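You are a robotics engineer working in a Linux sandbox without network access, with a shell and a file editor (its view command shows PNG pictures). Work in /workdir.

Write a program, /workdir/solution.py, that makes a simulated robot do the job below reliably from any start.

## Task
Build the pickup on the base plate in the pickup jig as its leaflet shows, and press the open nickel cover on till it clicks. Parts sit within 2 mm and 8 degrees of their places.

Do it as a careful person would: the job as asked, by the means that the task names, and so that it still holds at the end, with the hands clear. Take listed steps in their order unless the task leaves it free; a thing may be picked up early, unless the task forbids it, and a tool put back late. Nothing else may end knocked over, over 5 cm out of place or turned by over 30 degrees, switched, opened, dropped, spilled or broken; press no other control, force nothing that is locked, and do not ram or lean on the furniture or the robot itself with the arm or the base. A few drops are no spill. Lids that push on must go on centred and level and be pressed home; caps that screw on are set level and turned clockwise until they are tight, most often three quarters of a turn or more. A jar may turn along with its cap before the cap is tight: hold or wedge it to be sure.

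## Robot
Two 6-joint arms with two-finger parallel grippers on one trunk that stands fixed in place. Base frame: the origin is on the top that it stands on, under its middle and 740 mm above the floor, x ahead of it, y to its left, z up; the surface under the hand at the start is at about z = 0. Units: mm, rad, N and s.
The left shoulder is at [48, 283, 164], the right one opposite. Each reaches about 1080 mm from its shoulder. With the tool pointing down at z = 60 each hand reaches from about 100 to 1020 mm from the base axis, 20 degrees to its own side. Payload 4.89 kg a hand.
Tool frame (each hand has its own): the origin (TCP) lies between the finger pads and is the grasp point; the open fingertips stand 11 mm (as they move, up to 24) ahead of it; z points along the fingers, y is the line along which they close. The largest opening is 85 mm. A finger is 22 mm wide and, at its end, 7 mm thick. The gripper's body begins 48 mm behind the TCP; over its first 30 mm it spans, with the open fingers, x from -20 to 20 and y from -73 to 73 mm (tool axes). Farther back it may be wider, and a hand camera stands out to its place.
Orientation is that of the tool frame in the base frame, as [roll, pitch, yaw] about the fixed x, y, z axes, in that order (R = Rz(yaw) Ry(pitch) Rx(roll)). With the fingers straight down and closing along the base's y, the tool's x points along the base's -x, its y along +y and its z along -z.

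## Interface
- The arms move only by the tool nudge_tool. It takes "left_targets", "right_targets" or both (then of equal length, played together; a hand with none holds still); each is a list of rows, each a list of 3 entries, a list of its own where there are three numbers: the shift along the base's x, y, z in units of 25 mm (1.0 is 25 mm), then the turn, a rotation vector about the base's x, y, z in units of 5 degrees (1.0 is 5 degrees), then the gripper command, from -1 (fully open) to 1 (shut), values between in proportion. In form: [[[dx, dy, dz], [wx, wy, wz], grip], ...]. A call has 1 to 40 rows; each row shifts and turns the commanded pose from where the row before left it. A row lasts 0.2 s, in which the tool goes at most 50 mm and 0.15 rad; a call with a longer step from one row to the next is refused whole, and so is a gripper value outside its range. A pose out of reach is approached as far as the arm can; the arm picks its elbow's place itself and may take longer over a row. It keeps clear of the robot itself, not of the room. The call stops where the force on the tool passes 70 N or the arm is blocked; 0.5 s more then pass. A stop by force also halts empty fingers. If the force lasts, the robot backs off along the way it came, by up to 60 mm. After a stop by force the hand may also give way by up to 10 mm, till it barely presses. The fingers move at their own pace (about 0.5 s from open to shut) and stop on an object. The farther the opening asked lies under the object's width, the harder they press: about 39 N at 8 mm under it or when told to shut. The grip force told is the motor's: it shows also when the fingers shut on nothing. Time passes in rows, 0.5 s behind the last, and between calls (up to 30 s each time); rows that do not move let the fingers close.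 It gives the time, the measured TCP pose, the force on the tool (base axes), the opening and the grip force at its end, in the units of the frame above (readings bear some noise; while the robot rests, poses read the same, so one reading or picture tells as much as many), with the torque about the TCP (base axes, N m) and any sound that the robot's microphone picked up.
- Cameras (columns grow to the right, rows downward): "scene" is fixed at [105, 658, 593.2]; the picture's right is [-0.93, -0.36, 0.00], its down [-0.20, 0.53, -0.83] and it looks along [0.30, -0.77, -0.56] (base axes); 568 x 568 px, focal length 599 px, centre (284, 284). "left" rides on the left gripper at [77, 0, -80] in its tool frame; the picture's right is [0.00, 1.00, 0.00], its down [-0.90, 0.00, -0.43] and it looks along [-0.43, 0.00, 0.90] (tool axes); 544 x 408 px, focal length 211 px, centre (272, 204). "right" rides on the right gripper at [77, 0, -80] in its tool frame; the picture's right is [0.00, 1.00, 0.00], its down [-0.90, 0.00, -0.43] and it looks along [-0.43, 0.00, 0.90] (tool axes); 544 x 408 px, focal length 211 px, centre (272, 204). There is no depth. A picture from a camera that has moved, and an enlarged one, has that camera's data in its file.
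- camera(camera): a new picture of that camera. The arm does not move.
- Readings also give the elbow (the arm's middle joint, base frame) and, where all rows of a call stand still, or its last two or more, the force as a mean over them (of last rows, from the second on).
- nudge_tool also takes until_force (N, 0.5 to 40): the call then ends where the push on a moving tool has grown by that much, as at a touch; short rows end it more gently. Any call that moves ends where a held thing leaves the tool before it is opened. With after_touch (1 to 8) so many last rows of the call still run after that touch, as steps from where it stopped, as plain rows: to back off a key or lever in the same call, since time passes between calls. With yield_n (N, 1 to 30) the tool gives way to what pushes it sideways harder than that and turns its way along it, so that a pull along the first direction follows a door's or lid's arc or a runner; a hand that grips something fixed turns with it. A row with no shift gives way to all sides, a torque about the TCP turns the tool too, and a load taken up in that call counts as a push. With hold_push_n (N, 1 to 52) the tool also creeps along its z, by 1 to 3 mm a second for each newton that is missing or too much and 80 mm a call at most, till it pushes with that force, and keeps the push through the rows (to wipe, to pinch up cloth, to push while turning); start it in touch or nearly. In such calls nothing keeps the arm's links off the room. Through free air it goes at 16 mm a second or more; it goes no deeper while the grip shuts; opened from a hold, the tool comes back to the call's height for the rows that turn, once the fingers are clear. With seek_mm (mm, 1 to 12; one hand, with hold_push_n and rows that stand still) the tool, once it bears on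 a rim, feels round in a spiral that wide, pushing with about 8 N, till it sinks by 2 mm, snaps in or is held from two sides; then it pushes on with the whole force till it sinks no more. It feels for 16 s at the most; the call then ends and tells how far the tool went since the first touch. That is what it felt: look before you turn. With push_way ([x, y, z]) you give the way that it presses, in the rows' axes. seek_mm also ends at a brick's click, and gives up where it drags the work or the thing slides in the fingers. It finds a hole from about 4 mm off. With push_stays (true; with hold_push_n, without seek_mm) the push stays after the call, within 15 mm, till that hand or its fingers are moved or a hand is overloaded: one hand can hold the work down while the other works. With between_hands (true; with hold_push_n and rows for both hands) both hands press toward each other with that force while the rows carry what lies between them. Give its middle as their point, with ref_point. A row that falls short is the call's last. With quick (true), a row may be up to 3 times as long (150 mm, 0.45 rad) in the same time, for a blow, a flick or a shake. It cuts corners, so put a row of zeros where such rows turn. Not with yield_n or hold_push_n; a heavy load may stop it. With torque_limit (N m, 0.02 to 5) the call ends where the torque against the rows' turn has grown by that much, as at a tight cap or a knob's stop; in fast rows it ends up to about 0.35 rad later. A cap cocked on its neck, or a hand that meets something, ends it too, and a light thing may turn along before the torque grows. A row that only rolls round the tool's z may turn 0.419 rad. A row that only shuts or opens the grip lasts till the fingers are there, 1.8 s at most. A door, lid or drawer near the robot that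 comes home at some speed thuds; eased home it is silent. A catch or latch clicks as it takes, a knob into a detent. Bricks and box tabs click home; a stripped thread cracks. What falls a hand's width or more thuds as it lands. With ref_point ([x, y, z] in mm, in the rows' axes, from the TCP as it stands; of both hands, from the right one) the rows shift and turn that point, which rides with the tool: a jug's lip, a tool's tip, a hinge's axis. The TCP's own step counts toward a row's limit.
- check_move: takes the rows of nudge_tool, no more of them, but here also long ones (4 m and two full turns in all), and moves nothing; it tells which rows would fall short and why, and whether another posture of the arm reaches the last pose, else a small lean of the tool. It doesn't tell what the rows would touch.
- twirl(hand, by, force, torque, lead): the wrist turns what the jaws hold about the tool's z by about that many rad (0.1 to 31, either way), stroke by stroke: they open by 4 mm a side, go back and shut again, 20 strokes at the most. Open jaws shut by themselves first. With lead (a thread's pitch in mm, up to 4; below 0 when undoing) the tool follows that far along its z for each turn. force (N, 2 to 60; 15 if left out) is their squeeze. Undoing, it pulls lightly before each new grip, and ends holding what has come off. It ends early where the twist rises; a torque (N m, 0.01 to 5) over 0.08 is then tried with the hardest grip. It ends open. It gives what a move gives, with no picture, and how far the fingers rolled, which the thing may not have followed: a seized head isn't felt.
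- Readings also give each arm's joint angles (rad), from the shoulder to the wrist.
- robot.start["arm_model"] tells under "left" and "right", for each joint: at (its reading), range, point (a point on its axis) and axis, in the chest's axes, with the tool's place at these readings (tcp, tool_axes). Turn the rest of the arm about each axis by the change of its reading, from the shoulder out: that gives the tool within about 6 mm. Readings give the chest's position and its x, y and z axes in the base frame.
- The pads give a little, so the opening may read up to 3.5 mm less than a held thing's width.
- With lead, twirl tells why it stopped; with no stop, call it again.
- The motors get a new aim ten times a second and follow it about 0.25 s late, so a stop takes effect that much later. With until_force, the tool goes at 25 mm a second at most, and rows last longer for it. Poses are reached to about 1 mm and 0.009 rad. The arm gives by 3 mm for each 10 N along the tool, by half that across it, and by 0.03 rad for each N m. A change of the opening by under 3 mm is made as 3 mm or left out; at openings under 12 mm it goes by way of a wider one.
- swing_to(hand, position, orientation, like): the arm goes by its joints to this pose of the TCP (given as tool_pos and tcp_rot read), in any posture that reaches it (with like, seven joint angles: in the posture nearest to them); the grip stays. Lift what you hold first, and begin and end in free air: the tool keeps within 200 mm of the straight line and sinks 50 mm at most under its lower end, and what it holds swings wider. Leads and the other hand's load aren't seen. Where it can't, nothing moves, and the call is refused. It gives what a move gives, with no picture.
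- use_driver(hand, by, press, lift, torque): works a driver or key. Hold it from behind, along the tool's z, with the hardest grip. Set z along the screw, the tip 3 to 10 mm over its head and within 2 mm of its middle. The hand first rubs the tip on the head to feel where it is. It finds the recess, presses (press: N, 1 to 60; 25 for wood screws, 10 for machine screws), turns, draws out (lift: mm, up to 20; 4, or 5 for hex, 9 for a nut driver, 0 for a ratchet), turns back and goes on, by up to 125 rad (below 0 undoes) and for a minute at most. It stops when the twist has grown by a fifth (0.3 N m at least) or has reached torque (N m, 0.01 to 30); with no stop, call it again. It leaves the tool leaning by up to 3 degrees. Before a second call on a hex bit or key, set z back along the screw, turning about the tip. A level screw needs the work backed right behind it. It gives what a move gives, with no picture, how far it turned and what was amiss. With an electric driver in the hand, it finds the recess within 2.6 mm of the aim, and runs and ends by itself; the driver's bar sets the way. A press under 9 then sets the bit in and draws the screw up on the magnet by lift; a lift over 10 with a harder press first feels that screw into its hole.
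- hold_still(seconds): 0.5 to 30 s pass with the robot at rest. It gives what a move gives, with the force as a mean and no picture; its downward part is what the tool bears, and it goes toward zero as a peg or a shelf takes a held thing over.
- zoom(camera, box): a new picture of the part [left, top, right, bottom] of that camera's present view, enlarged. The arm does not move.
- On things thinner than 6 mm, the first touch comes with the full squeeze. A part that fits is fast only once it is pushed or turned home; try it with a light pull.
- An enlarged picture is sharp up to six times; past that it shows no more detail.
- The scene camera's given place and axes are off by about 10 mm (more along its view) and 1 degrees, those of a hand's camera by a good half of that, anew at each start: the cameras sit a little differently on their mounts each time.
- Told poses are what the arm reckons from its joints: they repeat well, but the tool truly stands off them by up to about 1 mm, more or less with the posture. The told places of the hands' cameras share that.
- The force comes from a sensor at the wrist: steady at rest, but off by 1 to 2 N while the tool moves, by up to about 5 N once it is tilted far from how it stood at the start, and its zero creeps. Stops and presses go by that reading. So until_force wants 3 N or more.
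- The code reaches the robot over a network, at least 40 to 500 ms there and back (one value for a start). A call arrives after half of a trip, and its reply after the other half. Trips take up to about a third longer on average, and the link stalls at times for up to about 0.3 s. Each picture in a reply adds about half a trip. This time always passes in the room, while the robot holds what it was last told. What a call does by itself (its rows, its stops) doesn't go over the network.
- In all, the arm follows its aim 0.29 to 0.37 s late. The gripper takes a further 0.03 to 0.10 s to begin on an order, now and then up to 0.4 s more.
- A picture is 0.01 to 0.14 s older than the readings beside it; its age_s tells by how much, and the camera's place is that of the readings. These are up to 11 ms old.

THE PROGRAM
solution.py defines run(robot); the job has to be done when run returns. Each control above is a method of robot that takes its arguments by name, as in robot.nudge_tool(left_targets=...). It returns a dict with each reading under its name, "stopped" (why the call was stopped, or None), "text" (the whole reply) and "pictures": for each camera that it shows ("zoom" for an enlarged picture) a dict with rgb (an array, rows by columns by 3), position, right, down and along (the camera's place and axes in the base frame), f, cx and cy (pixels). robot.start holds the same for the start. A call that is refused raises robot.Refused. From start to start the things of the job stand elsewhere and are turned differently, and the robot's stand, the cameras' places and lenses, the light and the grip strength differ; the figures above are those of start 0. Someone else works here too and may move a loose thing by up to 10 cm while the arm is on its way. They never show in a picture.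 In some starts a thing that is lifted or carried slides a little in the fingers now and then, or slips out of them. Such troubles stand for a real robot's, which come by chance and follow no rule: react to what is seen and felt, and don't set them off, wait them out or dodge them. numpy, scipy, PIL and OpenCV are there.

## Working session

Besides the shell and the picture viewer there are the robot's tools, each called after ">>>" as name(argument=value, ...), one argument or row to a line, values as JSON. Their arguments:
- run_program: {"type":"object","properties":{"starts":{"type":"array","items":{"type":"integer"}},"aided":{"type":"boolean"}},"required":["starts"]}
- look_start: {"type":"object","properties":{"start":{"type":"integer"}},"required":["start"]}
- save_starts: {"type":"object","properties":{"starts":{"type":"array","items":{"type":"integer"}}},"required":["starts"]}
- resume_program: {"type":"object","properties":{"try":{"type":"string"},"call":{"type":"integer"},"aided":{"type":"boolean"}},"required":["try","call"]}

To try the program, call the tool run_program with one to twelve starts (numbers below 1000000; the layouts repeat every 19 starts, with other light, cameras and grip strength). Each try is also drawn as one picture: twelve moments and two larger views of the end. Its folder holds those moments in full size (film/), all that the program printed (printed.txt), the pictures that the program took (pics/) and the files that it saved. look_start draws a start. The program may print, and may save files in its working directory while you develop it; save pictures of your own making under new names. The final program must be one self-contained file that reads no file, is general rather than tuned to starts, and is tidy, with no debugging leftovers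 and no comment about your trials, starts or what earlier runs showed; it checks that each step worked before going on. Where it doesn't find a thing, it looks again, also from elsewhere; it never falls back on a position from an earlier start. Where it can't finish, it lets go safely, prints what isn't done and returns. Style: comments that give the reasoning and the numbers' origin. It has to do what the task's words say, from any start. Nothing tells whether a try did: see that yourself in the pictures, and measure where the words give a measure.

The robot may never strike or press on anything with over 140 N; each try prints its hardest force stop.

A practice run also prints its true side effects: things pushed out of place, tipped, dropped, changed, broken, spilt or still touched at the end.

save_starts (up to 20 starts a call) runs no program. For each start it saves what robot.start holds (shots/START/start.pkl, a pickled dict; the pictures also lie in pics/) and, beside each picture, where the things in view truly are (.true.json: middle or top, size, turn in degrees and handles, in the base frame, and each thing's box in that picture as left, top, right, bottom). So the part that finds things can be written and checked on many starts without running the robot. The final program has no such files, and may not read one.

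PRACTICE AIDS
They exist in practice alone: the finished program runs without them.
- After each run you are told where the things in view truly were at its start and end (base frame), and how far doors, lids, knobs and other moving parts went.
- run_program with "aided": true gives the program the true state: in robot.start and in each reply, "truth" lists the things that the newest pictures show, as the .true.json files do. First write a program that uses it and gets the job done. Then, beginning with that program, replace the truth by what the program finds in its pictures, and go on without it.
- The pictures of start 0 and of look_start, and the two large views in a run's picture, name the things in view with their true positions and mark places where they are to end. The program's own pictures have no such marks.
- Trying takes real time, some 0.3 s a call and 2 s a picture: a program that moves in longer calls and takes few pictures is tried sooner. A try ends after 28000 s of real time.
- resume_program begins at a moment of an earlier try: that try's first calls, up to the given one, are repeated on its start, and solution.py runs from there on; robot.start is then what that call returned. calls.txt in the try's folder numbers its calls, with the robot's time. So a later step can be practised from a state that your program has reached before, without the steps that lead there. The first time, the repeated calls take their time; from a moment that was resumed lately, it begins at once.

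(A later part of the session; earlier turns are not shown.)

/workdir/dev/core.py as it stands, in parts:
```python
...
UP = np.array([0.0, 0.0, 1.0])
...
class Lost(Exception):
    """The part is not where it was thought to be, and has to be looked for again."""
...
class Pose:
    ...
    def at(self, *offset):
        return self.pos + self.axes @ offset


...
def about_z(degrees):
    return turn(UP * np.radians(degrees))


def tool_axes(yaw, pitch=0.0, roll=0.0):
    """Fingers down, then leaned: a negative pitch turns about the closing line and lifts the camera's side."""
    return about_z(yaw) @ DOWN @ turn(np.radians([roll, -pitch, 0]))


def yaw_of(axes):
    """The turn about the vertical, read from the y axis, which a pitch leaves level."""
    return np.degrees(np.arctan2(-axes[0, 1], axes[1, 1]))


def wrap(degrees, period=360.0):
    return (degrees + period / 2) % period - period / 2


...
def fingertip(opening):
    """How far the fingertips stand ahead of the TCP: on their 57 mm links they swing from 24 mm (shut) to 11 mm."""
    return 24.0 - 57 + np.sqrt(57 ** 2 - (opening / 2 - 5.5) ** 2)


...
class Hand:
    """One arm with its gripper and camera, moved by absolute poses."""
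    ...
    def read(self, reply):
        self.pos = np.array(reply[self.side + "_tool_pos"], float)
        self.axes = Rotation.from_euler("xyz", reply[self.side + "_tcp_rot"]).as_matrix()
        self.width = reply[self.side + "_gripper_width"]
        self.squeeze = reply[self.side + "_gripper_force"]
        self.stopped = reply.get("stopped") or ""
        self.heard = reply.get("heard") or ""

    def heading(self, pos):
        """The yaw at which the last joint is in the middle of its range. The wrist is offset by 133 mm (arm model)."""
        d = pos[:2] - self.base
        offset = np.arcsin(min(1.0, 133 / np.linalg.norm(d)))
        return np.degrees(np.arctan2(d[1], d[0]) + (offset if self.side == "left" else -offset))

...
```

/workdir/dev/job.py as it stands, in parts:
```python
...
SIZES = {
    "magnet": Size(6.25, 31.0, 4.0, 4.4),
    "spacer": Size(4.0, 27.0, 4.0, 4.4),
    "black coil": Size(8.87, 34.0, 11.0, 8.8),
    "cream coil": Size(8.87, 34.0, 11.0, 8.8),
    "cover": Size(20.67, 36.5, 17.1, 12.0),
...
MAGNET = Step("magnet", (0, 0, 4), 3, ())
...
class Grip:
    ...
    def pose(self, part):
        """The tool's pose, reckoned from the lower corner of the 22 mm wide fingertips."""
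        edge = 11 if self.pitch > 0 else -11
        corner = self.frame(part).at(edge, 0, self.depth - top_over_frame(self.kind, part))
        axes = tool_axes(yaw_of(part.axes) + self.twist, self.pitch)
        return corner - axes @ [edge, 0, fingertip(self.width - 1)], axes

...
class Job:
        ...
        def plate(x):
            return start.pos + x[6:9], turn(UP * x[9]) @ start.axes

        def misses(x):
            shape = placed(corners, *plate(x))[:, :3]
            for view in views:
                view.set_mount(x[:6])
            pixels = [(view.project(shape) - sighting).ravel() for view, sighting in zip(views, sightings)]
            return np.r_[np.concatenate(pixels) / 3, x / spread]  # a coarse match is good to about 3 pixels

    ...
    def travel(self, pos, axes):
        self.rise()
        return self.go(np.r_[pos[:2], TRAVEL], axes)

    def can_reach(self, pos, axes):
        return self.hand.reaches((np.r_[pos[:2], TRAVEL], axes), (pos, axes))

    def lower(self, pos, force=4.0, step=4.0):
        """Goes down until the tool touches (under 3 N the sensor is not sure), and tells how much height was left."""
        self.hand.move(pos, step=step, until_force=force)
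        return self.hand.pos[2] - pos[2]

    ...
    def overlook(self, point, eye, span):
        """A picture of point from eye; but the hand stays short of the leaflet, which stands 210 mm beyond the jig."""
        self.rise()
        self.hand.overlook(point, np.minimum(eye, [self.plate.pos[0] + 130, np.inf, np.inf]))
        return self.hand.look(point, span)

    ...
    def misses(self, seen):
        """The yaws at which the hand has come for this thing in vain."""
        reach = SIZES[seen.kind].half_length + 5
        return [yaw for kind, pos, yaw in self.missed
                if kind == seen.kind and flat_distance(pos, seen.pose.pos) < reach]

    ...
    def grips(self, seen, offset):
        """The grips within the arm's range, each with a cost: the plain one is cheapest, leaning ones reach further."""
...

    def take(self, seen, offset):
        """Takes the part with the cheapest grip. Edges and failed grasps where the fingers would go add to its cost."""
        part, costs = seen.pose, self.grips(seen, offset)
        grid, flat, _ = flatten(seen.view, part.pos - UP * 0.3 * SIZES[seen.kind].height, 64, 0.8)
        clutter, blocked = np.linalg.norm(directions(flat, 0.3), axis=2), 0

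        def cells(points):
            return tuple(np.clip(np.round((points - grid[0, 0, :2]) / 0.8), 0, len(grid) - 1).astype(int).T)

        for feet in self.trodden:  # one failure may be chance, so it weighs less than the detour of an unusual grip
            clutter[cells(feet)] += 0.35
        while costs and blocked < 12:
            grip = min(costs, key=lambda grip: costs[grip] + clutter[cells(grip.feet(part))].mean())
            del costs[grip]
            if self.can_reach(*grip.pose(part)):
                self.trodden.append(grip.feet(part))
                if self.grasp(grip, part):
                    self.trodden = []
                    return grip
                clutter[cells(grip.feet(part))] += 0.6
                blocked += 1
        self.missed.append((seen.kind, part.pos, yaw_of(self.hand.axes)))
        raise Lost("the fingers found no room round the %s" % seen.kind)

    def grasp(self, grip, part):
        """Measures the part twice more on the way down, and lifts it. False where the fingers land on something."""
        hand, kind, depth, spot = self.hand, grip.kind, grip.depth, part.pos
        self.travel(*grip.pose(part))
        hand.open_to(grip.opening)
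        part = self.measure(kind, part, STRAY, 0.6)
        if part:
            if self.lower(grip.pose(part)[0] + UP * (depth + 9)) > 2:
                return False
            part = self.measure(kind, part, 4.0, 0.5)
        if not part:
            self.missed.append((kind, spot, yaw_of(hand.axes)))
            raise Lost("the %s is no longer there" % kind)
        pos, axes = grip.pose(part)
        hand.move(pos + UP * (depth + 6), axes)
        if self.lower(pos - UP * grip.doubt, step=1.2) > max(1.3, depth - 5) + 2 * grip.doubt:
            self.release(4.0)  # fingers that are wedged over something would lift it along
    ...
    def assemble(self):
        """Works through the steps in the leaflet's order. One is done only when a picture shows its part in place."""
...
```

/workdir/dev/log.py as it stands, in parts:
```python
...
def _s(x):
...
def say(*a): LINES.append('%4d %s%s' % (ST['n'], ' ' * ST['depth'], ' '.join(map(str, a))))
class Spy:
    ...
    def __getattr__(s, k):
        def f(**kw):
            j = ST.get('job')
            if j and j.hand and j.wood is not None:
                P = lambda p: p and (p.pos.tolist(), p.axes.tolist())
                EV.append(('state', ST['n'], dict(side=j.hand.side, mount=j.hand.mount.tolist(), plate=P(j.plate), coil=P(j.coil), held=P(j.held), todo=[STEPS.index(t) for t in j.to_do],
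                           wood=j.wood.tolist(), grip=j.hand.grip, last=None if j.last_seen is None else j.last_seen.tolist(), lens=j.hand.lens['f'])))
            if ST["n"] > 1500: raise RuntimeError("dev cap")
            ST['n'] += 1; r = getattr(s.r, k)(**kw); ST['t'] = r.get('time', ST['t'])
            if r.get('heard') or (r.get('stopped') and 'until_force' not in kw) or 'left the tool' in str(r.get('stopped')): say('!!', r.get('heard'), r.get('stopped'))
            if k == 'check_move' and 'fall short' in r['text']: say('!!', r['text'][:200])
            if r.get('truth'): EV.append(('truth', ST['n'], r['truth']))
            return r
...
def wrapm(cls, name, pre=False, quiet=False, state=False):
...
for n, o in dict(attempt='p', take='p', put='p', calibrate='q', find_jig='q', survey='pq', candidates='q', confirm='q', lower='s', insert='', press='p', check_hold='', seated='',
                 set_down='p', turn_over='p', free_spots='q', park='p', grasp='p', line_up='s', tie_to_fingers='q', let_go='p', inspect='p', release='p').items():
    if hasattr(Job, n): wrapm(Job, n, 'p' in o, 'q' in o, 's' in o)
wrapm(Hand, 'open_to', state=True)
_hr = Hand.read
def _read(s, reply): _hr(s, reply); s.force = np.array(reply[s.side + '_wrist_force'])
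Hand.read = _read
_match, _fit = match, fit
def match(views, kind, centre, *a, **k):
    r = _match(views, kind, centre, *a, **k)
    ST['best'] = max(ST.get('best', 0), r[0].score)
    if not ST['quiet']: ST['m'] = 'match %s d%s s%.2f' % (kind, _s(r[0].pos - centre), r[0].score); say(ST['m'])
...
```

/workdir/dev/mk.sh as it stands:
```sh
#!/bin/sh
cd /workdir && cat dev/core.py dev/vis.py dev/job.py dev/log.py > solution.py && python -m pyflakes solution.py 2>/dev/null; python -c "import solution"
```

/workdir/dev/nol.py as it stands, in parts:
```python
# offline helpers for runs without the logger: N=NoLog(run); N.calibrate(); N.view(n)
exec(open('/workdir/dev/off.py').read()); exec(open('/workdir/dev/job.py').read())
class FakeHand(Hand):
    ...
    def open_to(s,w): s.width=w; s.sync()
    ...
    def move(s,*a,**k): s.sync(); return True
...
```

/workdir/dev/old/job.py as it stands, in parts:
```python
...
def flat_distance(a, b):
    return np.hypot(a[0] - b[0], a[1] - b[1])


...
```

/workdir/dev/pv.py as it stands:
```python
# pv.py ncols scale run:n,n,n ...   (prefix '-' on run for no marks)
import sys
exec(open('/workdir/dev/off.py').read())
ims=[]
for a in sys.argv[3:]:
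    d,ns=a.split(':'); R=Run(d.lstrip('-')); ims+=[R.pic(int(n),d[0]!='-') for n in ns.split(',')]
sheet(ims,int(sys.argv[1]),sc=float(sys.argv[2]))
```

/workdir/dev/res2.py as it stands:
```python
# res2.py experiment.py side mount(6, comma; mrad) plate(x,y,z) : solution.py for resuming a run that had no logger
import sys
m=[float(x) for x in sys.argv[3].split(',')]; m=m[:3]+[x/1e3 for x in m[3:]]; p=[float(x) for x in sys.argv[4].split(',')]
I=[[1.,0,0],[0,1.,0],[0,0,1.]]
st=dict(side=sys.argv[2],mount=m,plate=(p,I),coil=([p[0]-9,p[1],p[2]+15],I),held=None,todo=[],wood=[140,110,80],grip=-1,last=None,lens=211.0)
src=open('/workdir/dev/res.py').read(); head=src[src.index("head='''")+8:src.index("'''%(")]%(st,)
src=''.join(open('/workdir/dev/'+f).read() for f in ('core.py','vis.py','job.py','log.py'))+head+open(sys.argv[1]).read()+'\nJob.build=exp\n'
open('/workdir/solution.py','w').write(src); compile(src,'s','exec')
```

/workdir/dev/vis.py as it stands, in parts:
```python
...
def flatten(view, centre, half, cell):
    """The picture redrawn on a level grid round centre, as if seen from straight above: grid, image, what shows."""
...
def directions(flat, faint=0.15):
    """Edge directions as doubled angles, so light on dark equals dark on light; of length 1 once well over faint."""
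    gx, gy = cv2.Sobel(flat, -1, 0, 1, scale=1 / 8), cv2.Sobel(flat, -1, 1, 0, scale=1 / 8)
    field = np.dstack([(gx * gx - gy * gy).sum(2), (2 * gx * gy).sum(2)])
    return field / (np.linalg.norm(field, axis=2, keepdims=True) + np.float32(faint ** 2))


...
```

```bash
cd /workdir; grep -v "candidates\|-> None\|> inspect\|> release\|inspect \|match plate" runs/075_start215/log.txt | cut -c1-170 | head -90
```

```text
   0 begin
   1 > survey [] t=136
  25 confirm [magnet P(346.00 82.00 4.20 y56.0 t0.0 s0.86) [346.17 75.10 363.01]] -> [magnet P(346.52 82.23 10.86 y54.0 t9.6 s0.69) V23 False] m0.90 P(346.52 82.23 10.86 
  25 > attempt [magnet(0, 0) [magnet P(346.52 82.23 10.86 y54.0 t9.6 s0.69) V23 False]] t=161
  25  > take [[magnet P(346.52 82.23 10.86 y54.0 t9.6 s0.69) V23 False] 0.00] t=161
  26   > grasp [G(-90,0,0) P(346.52 82.23 10.86 y54.0 t9.6 s0.69)] t=161
  30    match magnet d[-0.90 0.30 0.00] s0.94 fit P(345.71 82.32 10.86 y54.5 t9.6 s0.60)
  31    lower [[345.71 82.32 43.86]] -> 0.44 at [345.30 82.80 44.30] F [-0.40 0.30 0.10] w 21.1 q 0.1 
  32    match magnet d[0.00 0.30 0.00] s0.88 fit P(345.59 82.39 10.86 y54.1 t9.6 s0.60)
  34    lower [[345.59 82.39 28.46]] -> 5.74 at [345.50 82.60 34.20] F [-0.20 0.30 0.40] w 21.1 q 0.0 STOP
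  36   grasp  -> False
  37   > grasp [G(-90,0,0,a28) P(346.52 82.23 10.86 y54.0 t9.6 s0.69)] t=178
  42    match magnet d[-0.60 0.30 0.00] s0.93 fit P(346.03 82.45 10.86 y54.6 t9.6 s0.60)
  43    lower [[323.58 98.40 39.37]] -> 0.03 at [323.20 98.50 39.40] F [0.10 0.50 -0.30] w 21.1 q 0.1 
  44    match magnet d[-0.60 0.30 0.00] s0.83 fit P(345.37 82.84 10.86 y54.3 t9.6 s0.53)
  46    lower [[323.01 98.92 23.98]] -> 6.22 at [322.50 98.90 30.20] F [-0.30 0.50 0.70] w 21.1 q 0.1 STOP
  48   grasp  -> False
  49   > grasp [G(-90,0,0,a-28) P(346.52 82.23 10.86 y54.0 t9.6 s0.69)] t=194
  54    match magnet d[-0.60 0.30 0.00] s0.92 fit P(346.03 82.36 10.86 y54.9 t9.6 s0.63)
  55    lower [[368.55 66.51 48.36]] -> 0.14 at [368.50 65.80 48.50] F [-0.20 0.50 0.50] w 21.1 q 0.1 
  56    match magnet d[-0.30 0.30 0.00] s0.90 fit P(345.96 82.43 10.86 y54.0 t9.6 s0.74)
  58    lower [[368.25 66.25 32.94]] -> 5.06 at [368.60 65.80 38.00] F [0.00 0.20 0.50] w 21.1 q 0.0 STOP
  60    X grasp Lost('the fingers did not close on the magnet')
  60   X take Lost('the fingers did not close on the magnet')
  66  match magnet d[-2.70 1.20 0.00] s0.25
  66 seated [magnet(0, 0) V66] -> False
  72 confirm [magnet P(346.40 83.90 4.20 y60.0 t0.0 s0.87) [366.28 68.72 363.26]] -> [magnet P(346.94 83.69 10.21 y57.8 t8.1 s0.70) V70 False] m0.90 P(346.94 83.69 10.21 
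  72 > attempt [magnet(0, 0) [magnet P(346.94 83.69 10.21 y57.8 t8.1 s0.70) V70 False]] t=221
  72  > take [[magnet P(346.94 83.69 10.21 y57.8 t8.1 s0.70) V70 False] 0.00] t=221
  73   > grasp [G(-90,0,0) P(346.94 83.69 10.21 y57.8 t8.1 s0.70)] t=221
  77    match magnet d[-0.30 0.00 0.00] s0.94 fit P(346.50 83.68 10.21 y58.1 t8.1 s0.57)
  78    lower [[346.50 83.68 43.21]] -> 0.19 at [347.10 83.30 43.40] F [-0.40 0.50 -0.10] w 21.1 q 0.1 
  79    match magnet d[-0.30 0.00 0.00] s0.93 fit P(346.35 83.54 10.21 y58.0 t8.1 s0.57)
  81    lower [[346.35 83.54 27.81]] -> 6.39 at [346.60 83.50 34.20] F [-0.20 0.40 0.90] w 21.7 q 0.0 STOP
  83   grasp  -> False
  84   > grasp [G(0,0,0) P(346.94 83.69 10.21 y57.8 t8.1 s0.70)] t=238
  89    match magnet d[-1.50 -0.30 0.00] s0.87 fit P(345.65 83.52 10.21 y57.9 t8.1 s0.57)
  90    lower [[345.65 83.52 37.44]] -> 0.76 at [345.00 83.60 38.20] F [-0.70 0.20 0.60] w 71.6 q 0.0 
  91    match magnet d[-0.60 -0.30 0.00] s0.87 fit P(345.16 83.14 10.21 y58.8 t8.1 s0.41)
  93    lower [[345.16 83.14 22.04]] -> 3.86 at [345.40 82.30 25.90] F [-0.50 0.20 1.00] w 71.6 q 0.4 STOP
  95    X grasp Lost('the fingers did not close on the magnet')
  95   X take Lost('the fingers did not close on the magnet')
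 101  match magnet d[0.00 1.50 0.00] s0.21
 101 seated [magnet(0, 0) V101] -> False
 107 confirm [magnet P(346.10 84.40 4.20 y60.0 t0.0 s0.92) [345.67 82.91 364.20]] -> [magnet P(345.54 84.12 7.63 y58.7 t11.2 s0.78) V105 False] m0.89 P(345.54 84.12 7.63 
 107 > attempt [magnet(0, 0) [magnet P(345.54 84.12 7.63 y58.7 t11.2 s0.78) V105 False]] t=269
 107  > take [[magnet P(345.54 84.12 7.63 y58.7 t11.2 s0.78) V105 False] 0.00] t=269
 108   > grasp [G(-90,0,0,a28) P(345.54 84.12 7.63 y58.7 t11.2 s0.78)] t=269
 112    match magnet d[0.60 -0.60 0.00] s0.83 fit P(346.27 83.69 7.63 y58.8 t11.2 s0.63)
 113    lower [[322.61 98.02 37.03]] -> -0.43 at [322.20 98.20 36.60] F [-0.30 0.40 0.30] w 21.1 q 0.1 
 114    match magnet d[0.00 -0.30 0.00] s0.80 fit P(346.42 83.71 7.63 y58.7 t11.2 s0.37)
 116    lower [[322.79 98.11 21.64]] -> 8.46 at [323.10 98.60 30.10] F [-0.20 0.40 0.80] w 21.1 q 0.1 STOP
 118   grasp  -> False
 119   > grasp [G(-90,0,0,a-28) P(345.54 84.12 7.63 y58.7 t11.2 s0.78)] t=285
 124    match magnet d[0.60 -0.60 0.00] s0.91 fit P(346.00 83.70 7.63 y58.8 t11.2 s0.85)
 125    lower [[369.65 69.36 44.29]] -> 0.61 at [369.30 69.70 44.90] F [-0.90 0.40 0.20] w 21.1 q 0.1 
 126    match magnet d[0.00 -0.30 0.00] s0.86 fit P(345.78 83.79 7.63 y59.0 t11.2 s0.65)
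 128    lower [[369.48 69.53 28.90]] -> 5.40 at [369.60 69.90 34.30] F [-0.80 0.70 0.50] w 21.1 q 0.1 STOP
 130   grasp  -> False
 131   > grasp [G(0,0,0) P(345.54 84.12 7.63 y58.7 t11.2 s0.78)] t=301
 136    match magnet d[-0.30 0.30 0.00] s0.79 fit P(345.67 84.20 7.63 y58.8 t11.2 s0.48)
 137    lower [[345.67 84.20 34.85]] -> -0.75 at [344.90 84.10 34.10] F [-1.10 0.40 0.30] w 71.6 q 0.2 
 138    match magnet d[0.00 0.00 0.00] s0.81 fit P(345.75 84.15 7.63 y58.9 t11.2 s0.75)
 140    lower [[345.75 84.15 19.45]] -> 6.15 at [345.60 83.30 25.60] F [-1.00 0.70 1.20] w 71.6 q 0.1 STOP
 142   grasp  -> False
 143   > grasp [G(-90,0,0) P(345.54 84.12 7.63 y58.7 t11.2 s0.78)] t=318
 148    match magnet d[0.60 -0.60 0.00] s0.88 fit P(346.23 83.61 7.63 y58.7 t11.2 s0.75)
 149    lower [[346.23 83.61 40.63]] -> 0.37 at [346.40 84.10 41.00] F [-0.40 0.20 0.60] w 22.0 q 0.0 
 150    match magnet d[0.00 -0.30 0.00] s0.84 fit P(346.41 83.40 7.63 y59.1 t11.2 s0.48)
 152    lower [[346.41 83.40 25.23]] -> 8.87 at [346.80 83.80 34.10] F [-0.60 0.40 0.20] w 22.0 q 0.1 STOP
 154   grasp  -> False
 155   > grasp [G(0,0,12) P(345.54 84.12 7.63 y58.7 t11.2 s0.78)] t=335
 160    match magnet d[-0.30 0.60 0.00] s0.83 fit P(345.21 84.60 7.63 y58.7 t11.2 s0.68)
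 161    lower [[351.70 95.29 34.85]] -> -0.05 at [353.20 94.60 34.80] F [-1.40 0.10 0.40] w 71.3 q 0.0 
 162    match magnet d[0.90 -0.30 0.00] s0.71 fit P(346.18 84.28 7.63 y59.1 t11.2 s0.59)
 164    lower [[352.60 95.01 19.45]] -> 2.45 at [353.20 94.50 21.90] F [-0.50 0.40 1.10] w 71.3 q 0.0 STOP
 166    X grasp Lost('the fingers did not close on the magnet')
 166   X take Lost('the fingers did not close on the magnet')
 172  match magnet d[-2.10 1.20 0.00] s0.26
 172 seated [magnet(0, 0) V172] -> False
 178 confirm [magnet P(338.70 83.60 4.20 y68.0 t0.0 s0.91) [352.19 94.49 363.32]] -> [magnet P(339.09 83.70 4.20 y66.3 t0.0 s0.68) V176 True] m0.96 P(339.05 83.69 4.20 y6
 178 > attempt [magnet(0, 0) [magnet P(339.09 83.70 4.20 y66.3 t0.0 s0.68) V176 True]] t=367
 178  > take [[magnet P(339.09 83.70 4.20 y66.3 t0.0 s0.68) V176 True] 0.00] t=367
 179   > grasp [G(-90,0,0) P(339.09 83.70 4.20 y66.3 t0.0 s0.68)] t=367
 183    match magnet d[0.00 0.30 0.00] s0.96 fit P(339.37 83.94 4.20 y66.0 t0.0 s0.83)
 184    lower [[339.37 83.94 37.20]] -> -1.00 at [339.40 83.50 36.20] F [-0.90 0.70 0.10] w 21.7 q 0.1 
 185    match magnet d[-0.60 0.00 0.00] s0.95 fit P(338.56 83.97 4.20 y65.9 t0.0 s0.60)
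 187    lower [[338.56 83.97 23.80]] -> 10.30 at [338.50 84.00 34.10] F [-0.20 0.40 0.50] w 21.7 q 0.1 STOP
 189   grasp  -> False
 190   > grasp [G(-90,0,0,a28) P(339.09 83.70 4.20 y66.3 t0.0 s0.68)] t=382
```

```bash
cd /workdir; grep "> grasp\|STOP\|X grasp\|X take\|> survey\|attempt" runs/075_start215/log.txt | sed -n '28,200p' | sed -E 's/P\(([0-9.]+) ([0-9.-]+) ([0-9.]+) y([0-9.-]+) t([0-9.]+) s[0-9.]+\)/(\1 \2 \3 y\4 t\5)/; s/ F \[.*//; s/lower \[\[[^]]*\]\] -> //; s/ t=[0-9]+//' | awk '{printf "%s | ", $0; if (NR%3==0) print ""}' | tr -s ' ' | cut -c1-230 | head -48
```

```text
 164 2.45 at [353.20 94.50 21.90] | 166 X grasp Lost('the fingers did not close on the magnet') | 166 X take Lost('the fingers did not close on the magnet') | 
 178 > attempt [magnet(0, 0) [magnet (339.09 83.70 4.20 y66.3 t0.0) V176 True]] | 179 > grasp [G(-90,0,0) (339.09 83.70 4.20 y66.3 t0.0)] | 187 10.30 at [338.50 84.00 34.10] | 
 190 > grasp [G(-90,0,0,a28) (339.09 83.70 4.20 y66.3 t0.0)] | 199 6.20 at [314.00 94.50 30.00] | 202 > grasp [G(0,0,0) (339.09 83.70 4.20 y66.3 t0.0)] | 
 211 8.08 at [339.00 85.30 26.10] | 214 > grasp [G(-90,0,0,a-28) (339.09 83.70 4.20 y66.3 t0.0)] | 223 10.30 at [364.90 72.40 34.10] | 
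 226 > grasp [G(0,0,-12) (339.09 83.70 4.20 y66.3 t0.0)] | 235 7.88 at [333.00 73.10 25.90] | 238 > grasp [G(-90,0,0,a19) (339.09 83.70 4.20 y66.3 t0.0)] | 
 247 6.30 at [322.60 91.40 30.10] | 250 > grasp [G(0,0,12) (339.09 83.70 4.20 y66.3 t0.0)] | 259 3.98 at [344.10 96.30 22.00] | 
 262 > grasp [G(-90,0,0,a-19) (339.09 83.70 4.20 y66.3 t0.0)] | 271 10.40 at [355.00 76.40 34.20] | 274 > grasp [G(-90,0,0,a9) (339.09 83.70 4.20 y66.3 t0.0)] | 
 283 6.30 at [330.90 87.60 30.10] | 286 > grasp [G(-180,0,12) (339.09 83.70 4.20 y66.3 t0.0)] | 295 7.98 at [333.50 71.70 26.00] | 
 298 > grasp [G(-180,0,-12) (339.09 83.70 4.20 y66.3 t0.0)] | 307 3.98 at [342.70 94.70 22.00] | 310 > grasp [G(-90,0,0,a-9) (339.09 83.70 4.20 y66.3 t0.0)] | 
 319 10.50 at [347.10 80.20 34.30] | 321 X take Lost('the fingers found no room round the magnet') | 333 > attempt [magnet(0, 0) [magnet (338.81 83.94 4.20 y65.8 t0.0) V331 True]] | 
 334 > grasp [G(0,0,-12) (338.81 83.94 4.20 y65.8 t0.0)] | 342 7.98 at [333.60 73.00 26.00] | 345 > grasp [G(-90,0,0) (338.81 83.94 4.20 y65.8 t0.0)] | 
 354 10.00 at [339.00 84.50 33.80] | 357 > grasp [G(0,0,12) (338.81 83.94 4.20 y65.8 t0.0)] | 366 4.08 at [343.90 96.50 22.10] | 
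 369 > grasp [G(-90,0,0,a28) (338.81 83.94 4.20 y65.8 t0.0)] | 378 6.20 at [314.00 94.60 30.00] | 381 > grasp [G(-90,0,0,a-28) (338.81 83.94 4.20 y65.8 t0.0)] | 
 390 10.50 at [364.40 72.60 34.30] | 393 > grasp [G(-90,0,0,a19) (338.81 83.94 4.20 y65.8 t0.0)] | 402 6.40 at [322.80 91.00 30.20] | 
 405 > grasp [G(-180,0,12) (338.81 83.94 4.20 y65.8 t0.0)] | 414 7.48 at [333.60 71.50 25.50] | 417 > grasp [G(-180,0,-12) (338.81 83.94 4.20 y65.8 t0.0)] | 
 426 3.78 at [344.20 94.90 21.80] | 429 > grasp [G(-90,0,0,a-19) (338.81 83.94 4.20 y65.8 t0.0)] | 438 10.50 at [355.60 77.20 34.30] | 
 441 > grasp [G(-90,0,0,a9) (338.81 83.94 4.20 y65.8 t0.0)] | 450 6.30 at [330.50 87.60 30.10] | 453 > grasp [G(0,0,0) (338.81 83.94 4.20 y65.8 t0.0)] | 
 462 7.98 at [339.30 85.10 26.00] | 465 > grasp [G(-90,0,0,a-9) (338.81 83.94 4.20 y65.8 t0.0)] | 474 10.40 at [347.10 79.60 34.20] | 
 476 X take Lost('the fingers found no room round the magnet') | 580 > survey [[0 0 0]] | 646 > survey [[-30 50 0]] | 
 668 > attempt [magnet(0, 0) [magnet (338.79 83.92 4.20 y65.8 t0.0) V666 True]] | 669 > grasp [G(0,0,-12) (338.79 83.92 4.20 y65.8 t0.0)] | 677 7.88 at [333.60 73.30 25.90] | 
 680 > grasp [G(0,0,12) (338.79 83.92 4.20 y65.8 t0.0)] | 689 3.38 at [343.40 96.60 21.40] | 692 > grasp [G(-90,0,0,a19) (338.79 83.92 4.20 y65.8 t0.0)] | 
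 701 6.50 at [320.40 91.70 30.30] | 704 > grasp [G(-90,0,0) (338.79 83.92 4.20 y65.8 t0.0)] | 713 10.20 at [339.00 83.90 34.00] | 
 716 > grasp [G(-180,0,12) (338.79 83.92 4.20 y65.8 t0.0)] | 725 7.88 at [333.60 71.80 25.90] | 728 > grasp [G(-90,0,0,a-28) (338.79 83.92 4.20 y65.8 t0.0)] | 
 737 10.20 at [364.70 73.30 34.00] | 740 > grasp [G(-180,0,-12) (338.79 83.92 4.20 y65.8 t0.0)] | 749 3.58 at [344.30 95.30 21.60] | 
 752 > grasp [G(-90,0,0,a28) (338.79 83.92 4.20 y65.8 t0.0)] | 761 6.40 at [314.00 94.60 30.20] | 764 > grasp [G(-90,0,0,a-19) (338.79 83.92 4.20 y65.8 t0.0)] | 
 773 10.20 at [355.60 77.10 34.00] | 776 > grasp [G(-90,0,0,a9) (338.79 83.92 4.20 y65.8 t0.0)] | 785 6.20 at [330.80 87.70 30.00] | 
 788 > grasp [G(0,0,0) (338.79 83.92 4.20 y65.8 t0.0)] | 797 8.08 at [338.30 85.10 26.10] | 800 > grasp [G(0,-12,-7) (338.79 83.92 4.20 y65.8 t0.0)] | 
 809 6.19 at [337.00 81.50 26.10] | 811 X take Lost('the fingers found no room round the magnet') | 911 > survey [[0 0 0]] | 
 977 > survey [[-30 50 0]] | 999 > attempt [magnet(0, 0) [magnet (338.87 83.80 4.20 y66.3 t0.0) V997 True]] | 1000 > grasp [G(-90,0,0) (338.87 83.80 4.20 y66.3 t0.0)] | 
1008 10.10 at [338.90 83.80 33.90] | 1011 > grasp [G(-90,0,0,a28) (338.87 83.80 4.20 y66.3 t0.0)] | 1020 6.40 at [313.80 94.20 30.20] | 
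1023 > grasp [G(-180,0,-12) (338.87 83.80 4.20 y66.3 t0.0)] | 1032 3.88 at [343.00 94.70 21.90] | 1035 > grasp [G(-180,0,12) (338.87 83.80 4.20 y66.3 t0.0)] | 
1044 7.68 at [333.60 71.50 25.70] | 1047 > grasp [G(-90,0,0,a-28) (338.87 83.80 4.20 y66.3 t0.0)] | 1056 10.40 at [364.20 73.30 34.20] | 
1059 > grasp [G(-90,0,0,a19) (338.87 83.80 4.20 y66.3 t0.0)] | 1068 6.20 at [321.90 91.20 30.00] | 1071 > grasp [G(-90,0,0,a-19) (338.87 83.80 4.20 y66.3 t0.0)] | 
1080 10.40 at [356.20 76.60 34.20] | 1083 > grasp [G(0,0,12) (338.87 83.80 4.20 y66.3 t0.0)] | 1092 3.78 at [344.30 96.60 21.80] | 
1095 > grasp [G(0,0,-12) (338.87 83.80 4.20 y66.3 t0.0)] | 1104 7.98 at [334.00 73.50 26.00] | 1107 > grasp [G(-90,0,0,a9) (338.87 83.80 4.20 y66.3 t0.0)] | 
1116 6.50 at [330.60 88.50 30.30] | 1119 > grasp [G(-90,0,0,a-9) (338.87 83.80 4.20 y66.3 t0.0)] | 1128 10.50 at [347.20 80.10 34.30] | 
1131 > grasp [G(-180,-12,-7) (338.87 83.80 4.20 y66.3 t0.0)] | 1140 7.79 at [339.40 86.30 27.70] | 1142 X take Lost('the fingers found no room round the magnet') | 
1242 > survey [[0 0 0]] | 1308 > survey [[-30 50 0]] | 1330 > attempt [magnet(0, 0) [magnet (338.77 83.78 4.20 y66.2 t0.0) V1328 True]] | 
1331 > grasp [G(-90,0,0,a28) (338.77 83.78 4.20 y66.2 t0.0)] | 1339 6.40 at [313.60 95.00 30.20] | 1342 > grasp [G(-90,0,0) (338.77 83.78 4.20 y66.2 t0.0)] | 
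1351 10.00 at [338.50 83.80 33.80] | 1354 > grasp [G(-90,0,0,a-28) (338.77 83.78 4.20 y66.2 t0.0)] | 1363 10.30 at [364.70 72.40 34.10] | 
1366 > grasp [G(0,0,-12) (338.77 83.78 4.20 y66.2 t0.0)] | 1375 7.98 at [332.90 73.70 26.00] | 1378 > grasp [G(-90,0,0,a19) (338.77 83.78 4.20 y66.2 t0.0)] | 
1387 6.40 at [321.40 91.60 30.20] | 1390 > grasp [G(0,0,12) (338.77 83.78 4.20 y66.2 t0.0)] | 1399 3.88 at [343.40 96.20 21.90] | 
1402 > grasp [G(-90,0,0,a-19) (338.77 83.78 4.20 y66.2 t0.0)] | 1411 10.60 at [354.90 75.90 34.40] | 1414 > grasp [G(-180,0,12) (338.77 83.78 4.20 y66.2 t0.0)] | 
1423 7.88 at [333.60 72.00 25.90] | 1426 > grasp [G(-90,0,0,a9) (338.77 83.78 4.20 y66.2 t0.0)] | 1435 6.20 at [330.10 88.50 30.00] | 
1438 > grasp [G(-180,0,-12) (338.77 83.78 4.20 y66.2 t0.0)] | 1447 3.88 at [343.80 94.60 21.90] | 1450 > grasp [G(-90,0,0,a-9) (338.77 83.78 4.20 y66.2 t0.0)] | 
1459 10.40 at [346.90 80.00 34.20] | 1462 > grasp [G(0,-12,-7) (338.77 83.78 4.20 y66.2 t0.0)] | 1471 6.09 at [336.70 83.40 26.00] | 
1473 X take Lost('the fingers found no room round the magnet') | self.attempt(step, self.askew(step, view) or self.find(step.kind)) | 
```

```bash
cd /workdir; python dev/pv.py 2 1.0 075_start215:176,178,185,56 && echo ok
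```

```text
ok
```

View /workdir/pics/a.png

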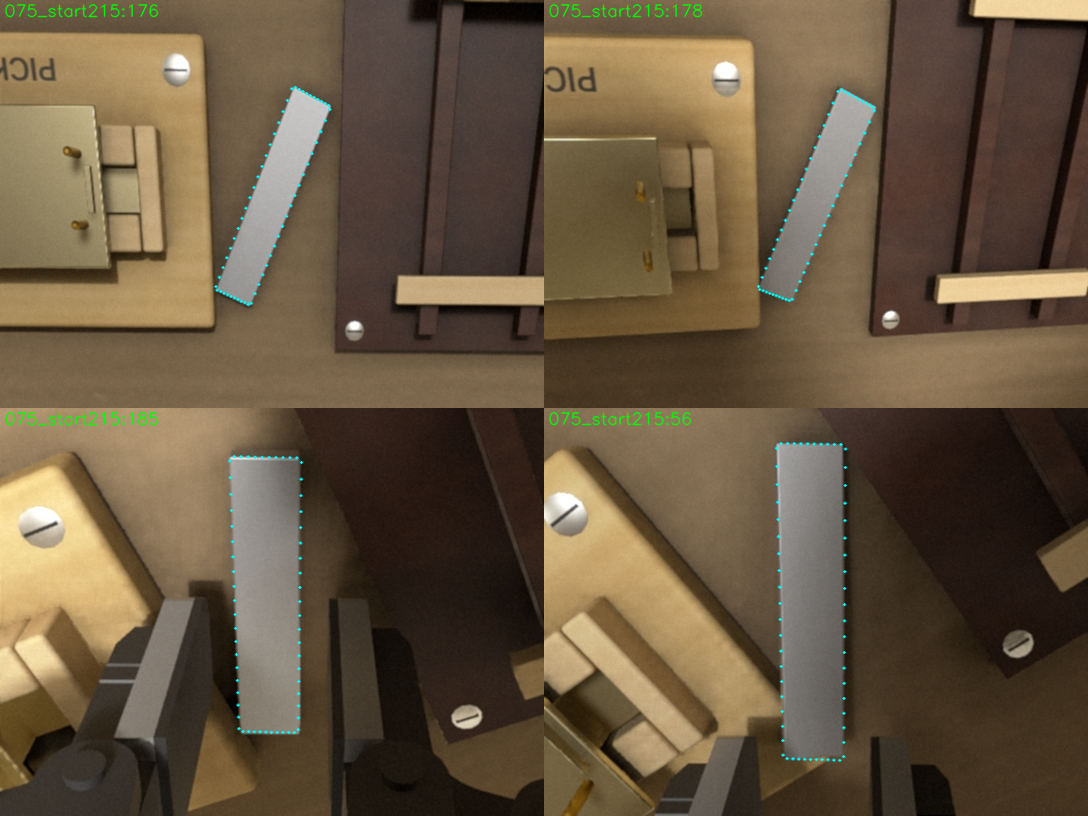

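```bash
cd /workdir; python - <<'E'
s=open('dev/job.py').read()
def rep(a,b):
    global s
    assert s.count(a)==1,(s.count(a),a); s=s.replace(a,b)
a=s.index('    def take(self, seen, offset):'); b=s.index('    def grasp(self, grip, part):')
s=s[:a]+'''    def take(self, seen, offset):
        """Takes the part with the cheapest grip. Edges and failed grasps where the fingers would go add to its cost."""
        kind, part, costs = seen.kind, seen.pose, self.grips(seen, offset)
        grid, flat, _ = flatten(seen.view, part.pos - UP * 0.3 * SIZES[kind].height, 64, 0.8)
        clutter = np.linalg.norm(directions(flat, 0.3), axis=2)

        def cells(points):
            return tuple(np.clip(np.round((points - grid[0, 0, :2]) / 0.8), 0, len(grid) - 1).astype(int).T)

        self.trodden = [feet for feet in self.trodden if flat_distance(feet.mean(0), part.pos) < 40]
        for feet in self.trodden:  # one failure may be chance, so it weighs less than the detour of an unusual grip
            clutter[cells(feet)] += 0.35
        # A slug would roll, the cover has no top to press on, and over the plate other parts would be dragged along.
        slides = (not ("slug" in kind or "cover" in kind)
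                  and np.any(np.abs((part.pos - self.plate.pos) @ self.plate.axes[:, :2]) > [24, 40]))
        while costs and len(self.trodden) < (4 if slides else 12):
            grip = min(costs, key=lambda grip: costs[grip] + clutter[cells(grip.feet(part))].mean())
            del costs[grip]
            if self.can_reach(*grip.pose(part)):
                self.trodden.append(grip.feet(part))
                if self.grasp(grip, part):
                    self.trodden = []
                    return grip
                clutter[cells(grip.feet(part))] += 0.6
        if slides:
            self.drag(seen)
        self.trodden = []
        self.missed.append((kind, part.pos, yaw_of(self.hand.axes)))
        raise Lost("the fingers found no room round the %s" % kind)

    def drag(self, seen):
        """Slides a hemmed-in part 50 mm toward the open, under the shut fingertips (14 x 22 mm)."""
        hand, part, size = self.hand, seen.pose, np.array(SIZES[seen.kind][:2])
        grid, flat, _ = flatten(self.overlook(part.pos, [*part.pos[:2], 300], 280), part.pos, 100, 1.0)

        def area(centre, half):
            return (np.abs((grid - centre) @ about_z(yaw_of(part.axes))[:, :2]) < half).all(-1)

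        edges = np.linalg.norm(directions(flat, 0.3), axis=2) * ~area(part.pos, size + 2)
        ways = sorted((about_z(a)[:, 0] for a in range(0, 360, 15)),
                      key=lambda way: sum(edges[area(part.pos + s * way, size - 1)].sum() for s in range(5, 66, 5)))
        way = ways[2 * len(self.misses(seen)) % len(ways)]  # another one each time, should the part not come free
        spot = min((part.at(u, v, 0) for u in (-4, 0, 4) for v in (-12, 0, 12)),
                   key=lambda spot: edges[area(spot, [9, 13])].sum() + flat_distance(spot, part.pos))
        touch, ahead = spot + UP * fingertip(0), hand.heading(spot)
        axes = tool_axes(ahead + wrap(yaw_of(part.axes) + 90 - ahead, 180))
        if self.can_reach(touch, axes) and self.travel(touch, axes):
            hand.open_to(0)
            self.lower(touch + UP * 14)
            self.lower(touch - UP * 4, step=1.2)
            hand.move(hand.aim - UP * 2)  # with the arm's give, about 6 N
            hand.move(hand.aim + 50 * way, step=4, until_force=12)

'''+s[b:]
open('dev/job.py','w').write(s)
l=open('dev/log.py').read()
l=l.replace("let_go='p',","let_go='p', drag='p',").replace('if ST["n"] > 1500:','if ST["n"] > ST.get("cap", 1500):')
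l=l.replace("wrapm(Hand, 'open_to', state=True)\n","""wrapm(Hand, 'open_to', state=True)
_mv = Hand.move
def _move(s, pos, *a, **k):
    p = s.pos; r = _mv(s, pos, *a, **k)
    if s.grip == 1: say('move', _s(np.array(pos) - p), 'went', _s(s.pos - p), 'F', _s(s.force), s.stopped[:60])
    return r
Hand.move = _move
""")
open('dev/log.py','w').write(l)
E
cat > dev/e_215.py <<'E'
def exp(job):
    ST['cap']=260; job.to_do=[MAGNET]; job.last_seen=np.array([345.,74,95]); job.assemble()
E
python dev/res2.py dev/e_215.py left 8.27,2.96,-1.82,2.12,8.99,-11.33 335.9,0.67,26.2
```

```text
(no output)
```

>>> resume_program(
  try="073_start215",
  call=93,
)

```text
start 215: the program ran to its end; ended at 491 s after 261 calls; force stops 0; side effects: none; picture: runs/076_start215/film.png
truly, at the start (base frame, mm): bar magnet middle [325.0, 153.0, 16.0], turned -90.0 degrees; maple spacer middle [284.0, 150.0, 16.0], turned -91.0 degrees; maple spacer middle [362.0, 150.0, 16.0], turned -90.0 degrees; cream slug coil middle [227.0, 54.0, 6.0], turned -55.0 degrees; black screw coil middle [450.0, -4.0, 6.0], turned 78.0 degrees; pole slug middle [375.0, -87.0, 7.0], turned 162.0 degrees; pole slug middle [182.0, -234.0, 7.0], turned 58.0 degrees; pole slug middle [498.0, -109.0, 7.0], turned -84.0 degrees; pole slug middle [149.0, -19.0, 7.0], turned 48.0 degrees; open nickel cover middle [416.0, -229.0, 9.0], turned 80.0 degrees; brass tuner washer middle [400.0, 340.0, 15.0], turned -90.0 degrees; pickup leaflet middle [629.0, 0.0, 133.0], turned -90.0 degrees; brass tuner washer middle [400.0, 380.0, 15.0], turned -90.0 degrees; brass tuner washer middle [400.0, 420.0, 15.0], turned -90.0 degrees; white bone nut middle [465.0, 475.0, 5.0], turned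 -90.0 degrees; cracked bridge middle [355.0, -350.0, 8.0], turned -90.0 degrees
truly, at the end (base frame, mm): bar magnet middle [352.0, -67.0, 15.0], turned 127.0 degrees; maple spacer middle [284.0, 150.0, 16.0], turned -91.0 degrees; maple spacer middle [362.0, 150.0, 16.0], turned -90.0 degrees; cream slug coil middle [227.0, 54.0, 6.0], turned -55.0 degrees; black screw coil middle [450.0, -4.0, 6.0], turned 78.0 degrees; pole slug middle [377.0, -89.0, 7.0], turned 163.0 degrees; pole slug middle [379.0, 214.0, 7.0], turned 15.0 degrees; open nickel cover middle [416.0, -229.0, 9.0], turned 80.0 degrees; pickup base plate middle [341.0, -13.0, 24.0], turned -89.0 degrees; pickup leaflet middle [629.0, 0.0, 133.0], turned -90.0 degrees
run
    job.build()
    ~~~~~~~~~^^
  File "solution.py", line 1461, in exp
    ST['cap']=260; job.to_do=[MAGNET]; job.last_seen=np.array([345.,74,95]); job.assemble()
                                                                             ~~~~~~~~~~~~^^
  File "solution.py", line 1283, in assemble
    self.attempt(step, self.askew(step, view) or self.find(step.kind))
                                                 ~~~~~~~~~^^^^^^^^^^^
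  File "solution.py", line 896, in find
    seen = self.confirm(lie, *guesses[lie].pop(0))
  File "solution.py", line 1423, in _confirm
    ST['best'] = 0; k = len(EV); r = _cf(s, *a); f = [e for e in EV[k:] if e[0] == 'fit' and len(e[1]) == 2][0]
                                     ~~~^^^^^^^
  File "solution.py", line 1386, in g
    try: r = f(s, *a, **k)
             ~^^^^^^^^^^^^
  File "solution.py", line 821, in confirm
    views = [self.overlook(guess.pos, above + shift, 110 if small else 170) for shift in (0, aside)]
             ~~~~~~~~~~~~~^^^^^^^^^^^^^^^^^^^^^^^^^^^^^^^^^^^^^^^^^^^^^^^^^
  File "solution.py", line 759, in overlook
    return self.hand.look(point, span)
           ~~~~~~~~~~~~~~^^^^^^^^^^^^^
  File "solution.py", line 218, in look
    reply = self.robot.zoom(camera=self.side, box=[*(middle - half), *(middle + half)])
  File "solution.py", line 1369, in f
    if ST["n"] > ST.get("cap", 1500): raise RuntimeError("dev cap")
                                      ^^^^^^^^^^^^^^^^^^^^^^^^^^^^^
RuntimeError: dev cap
 calls 261 t 491.2 retries 7
```

```bash
cd /workdir; grep "> grasp\|STOP\|X grasp\|X take\|> survey\|attempt\|drag\|move \|park\|set_down\|put\|confirm" runs/076_start215/log.txt | sed -E 's/P\(([0-9.]+) ([0-9.-]+) ([0-9.]+) y([0-9.-]+) t([0-9.]+) s([0-9.]+)\)/(\1 \2 \3 y\4 t\5 \6)/g; s/lower \[\[[^]]*\]\] -> //; s/ t=[0-9]+//' | tr -s ' ' | cut -c1-190 | head -80
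```

```text
 7 confirm [magnet (346.00 82.00 4.20 y56.0 t0.0 0.87) [346.30 76.11 363.38]] -> [magnet (346.12 82.49 10.51 y54.2 t13.3 0.92) V5 False] m0.93 (346.12 82.49 10.51 y54.2 t13.3 0.92)
 7 > attempt [magnet(0, 0) [magnet (346.12 82.49 10.51 y54.2 t13.3 0.92) V5 False]]
 8 > grasp [G(-90,0,0) (346.12 82.49 10.51 y54.2 t13.3 0.92)]
 16 5.99 at [345.50 82.40 34.10] F [-0.10 0.00 0.40] w 21.1 q 0.0 STOP
 19 > grasp [G(-90,0,0,a28) (346.12 82.49 10.51 y54.2 t13.3 0.92)]
 28 6.52 at [323.90 98.20 30.20] F [-0.50 0.30 0.70] w 21.1 q 0.1 STOP
 31 > grasp [G(0,0,0) (346.12 82.49 10.51 y54.2 t13.3 0.92)]
 40 3.77 at [345.20 82.90 26.10] F [-0.50 0.70 1.10] w 70.7 q 0.0 STOP
 42 X grasp Lost('the fingers did not close on the magnet')
 42 X take Lost('the fingers did not close on the magnet')
 54 confirm [magnet (345.40 83.00 4.20 y56.0 t0.0 0.89) [344.97 83.71 364.30]] -> [magnet (345.28 82.72 9.06 y55.5 t11.8 0.88) V52 False] m0.90 (345.28 82.72 9.06 y55.5 t11.8 0.88)
 54 > attempt [magnet(0, 0) [magnet (345.28 82.72 9.06 y55.5 t11.8 0.88) V52 False]]
 55 > grasp [G(-90,0,0,a-28) (345.28 82.72 9.06 y55.5 t11.8 0.88)]
 63 7.77 at [368.50 66.60 38.00] F [0.00 0.30 0.70] w 21.1 q 0.1 STOP
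 65 > drag [[magnet (345.28 82.72 9.06 y55.5 t11.8 0.88) V52 False]]
 73 move [0.38 -0.28 -48.31] went [0.40 -0.60 -48.20] F [0.20 0.00 0.30] 
 74 move [-0.02 0.32 -18.11] went [-0.20 0.30 -11.00] F [-0.70 0.00 0.60] stopped in row 12 (left hand): the force on the tool changed
 74 7.11 at [345.10 82.70 35.90] F [-0.70 0.00 0.60] w 0.0 q 26.6 STOP
 75 move [0.14 0.02 -2.44] went [0.00 0.10 -0.10] F [-2.00 1.00 5.60] 
 76 move [50.11 -0.07 -0.44] went [49.10 0.40 -2.00] F [-0.50 0.20 0.30] 
 76 X take Lost('the fingers found no room round the magnet')
 88 confirm [magnet (364.60 84.10 4.20 y56.0 t0.0 0.89) [390.47 85.01 363.29]] -> [magnet (364.94 83.25 4.20 y57.0 t0.0 0.82) V86 True] m0.97 (364.90 83.30 5.13 y57.1 t1.7 0.91)
 88 > attempt [magnet(0, 0) [magnet (364.94 83.25 4.20 y57.0 t0.0 0.82) V86 True]]
 89 > grasp [G(0,0,0) (364.94 83.25 4.20 y57.0 t0.0 0.82)]
 97 3.58 at [364.90 84.90 21.60] F [-0.40 0.30 1.40] w 71.6 q 0.5 STOP
 100 > grasp [G(-90,0,0) (364.94 83.25 4.20 y57.0 t0.0 0.82)]
 109 10.10 at [364.30 83.50 33.90] F [-0.60 0.40 0.50] w 21.1 q 0.1 STOP
 112 > grasp [G(-90,0,0,a28) (364.94 83.25 4.20 y57.0 t0.0 0.82)]
 121 6.50 at [341.80 98.20 30.30] F [-0.60 0.40 0.40] w 21.1 q 0.0 STOP
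 124 > grasp [G(-90,0,0,a-28) (364.94 83.25 4.20 y57.0 t0.0 0.82)]
 133 10.30 at [389.00 68.40 34.10] F [-0.90 0.00 0.40] w 21.1 q 0.0 STOP
 135 > drag [[magnet (364.94 83.25 4.20 y57.0 t0.0 0.82) V86 True]]
 143 move [0.14 -0.05 -53.57] went [0.40 0.10 -53.50] F [-0.20 0.20 0.40] 
 144 move [-0.26 -0.15 -18.07] went [-0.10 -0.10 -14.00] F [-0.50 0.20 0.70] stopped in row 15 (left hand): the force on the tool changed
 144 4.07 at [365.10 83.30 28.00] F [-0.50 0.20 0.70] w 0.0 q 27.6 STOP
 145 move [-0.13 -0.04 -2.44] went [0.00 0.00 0.00] F [-1.80 1.50 5.60] 
 146 move [48.20 -12.97 -0.44] went [48.20 -13.20 -0.20] F [-3.00 0.80 5.80] 
 146 X take Lost('the fingers found no room round the magnet')
 158 confirm [magnet (407.90 66.30 4.20 y56.0 t0.0 0.89) [406.24 73.72 363.38]] -> [magnet (407.46 66.61 4.20 y57.4 t0.0 0.67) V156 True] m0.96 (407.36 66.59 4.70 y57.1 t1.6 0.83)
 158 > attempt [magnet(0, 0) [magnet (407.46 66.61 4.20 y57.4 t0.0 0.67) V156 True]]
 159 > grasp [G(-90,0,0) (407.46 66.61 4.20 y57.4 t0.0 0.67)]
 167 0.30 at [407.10 65.80 24.10] F [-1.20 0.30 0.80] w 22.0 q 0.0 STOP
 169 > put [magnet(0, 0)]
 176 put -> False
 176 > park [0]
 176 > survey []
 178 X park Lost('the part slipped out of the fingers')
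 189 confirm [magnet (445.80 -134.50 4.20 y60.0 t0.0 0.90) [457.58 -119.44 364.12]] -> [magnet (446.72 -134.52 4.20 y61.5 t0.0 0.67) V187 True] m0.95 (446.58 -134.46 4.26 y61.4 t2.1 0.83)
 189 > attempt [magnet(0, 0) [magnet (446.72 -134.52 4.20 y61.5 t0.0 0.67) V187 True]]
 190 > grasp [G(-90,0,0) (446.72 -134.52 4.20 y61.5 t0.0 0.67)]
 200 > put [magnet(0, 0)]
 205 X put Lost('the part slipped out of the fingers')
 216 confirm [magnet (354.80 -67.70 4.20 y32.0 t0.0 0.63) [336.02 -44.78 363.16]] -> None m0.66 (354.00 -66.27 17.65 y35.0 t19.9 0.62)
 220 confirm [magnet (309.80 -30.70 34.20 y-0.0 t0.0 0.63) [336.02 -44.78 363.16]] -> None m0.63 (302.25 -33.34 8.12 y0.4 t0.4 0.68)
 224 confirm [magnet (369.80 -32.70 18.20 y4.0 t0.0 0.61) [336.02 -44.78 363.16]] -> None m0.56 (371.17 -33.19 10.56 y5.9 t1.6 0.30)
 228 confirm [tipped magnet (302.80 -30.70 42.70 y-0.0 t0.0 0.69) [336.02 -44.78 363.16]] -> None m0.54 (303.93 -32.11 22.23 y-2.1 t5.6 0.45)
 232 confirm [tipped magnet (371.80 -32.70 12.70 y-0.0 t0.0 0.65) [336.02 -44.78 363.16]] -> None m0.59 (365.61 -38.58 15.66 y1.9 t1.1 0.48)
 236 confirm [tipped magnet (359.80 4.30 12.70 y-0.0 t0.0 0.79) [336.02 -44.78 363.16]] -> None m0.64 (359.20 1.34 51.47 y0.7 t1.2 0.53)
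 240 confirm [magnet (348.80 3.30 34.20 y-0.0 t0.0 0.67) [336.02 -44.78 363.16]] -> None m0.49 (350.54 -4.59 27.10 y1.0 t0.2 0.50)
 244 confirm [magnet (366.80 27.30 34.20 y-0.0 t0.0 0.66) [336.02 -44.78 363.16]] -> None m0.65 (369.97 34.07 8.55 y0.2 t4.4 0.52)
 248 confirm [magnet (354.80 -67.70 4.20 y32.0 t0.0 0.63) [336.02 -44.78 363.16]] -> None m0.70 (353.77 -66.58 16.59 y35.9 t16.8 0.42)
 252 confirm [magnet (309.80 -30.70 34.20 y-0.0 t0.0 0.63) [336.02 -44.78 363.16]] -> None m0.63 (302.43 -33.44 8.53 y0.2 t0.2 0.68)
 256 confirm [tipped magnet (302.80 -30.70 42.70 y-0.0 t0.0 0.69) [336.02 -44.78 363.16]] -> None m0.52 (298.24 -33.09 8.90 y0.3 t0.4 0.50)
 260 confirm [tipped magnet (371.80 -32.70 12.70 y-0.0 t0.0 0.65) [336.02 -44.78 363.16]] -> None m0.58 (376.91 -32.53 12.18 y0.4 t0.7 0.44)
 self.attempt(step, self.askew(step, view) or self.find(step.kind))
 seen = self.confirm(lie, *guesses[lie].pop(0))
 File "solution.py", line 1423, in _confirm
 File "solution.py", line 821, in confirm
```

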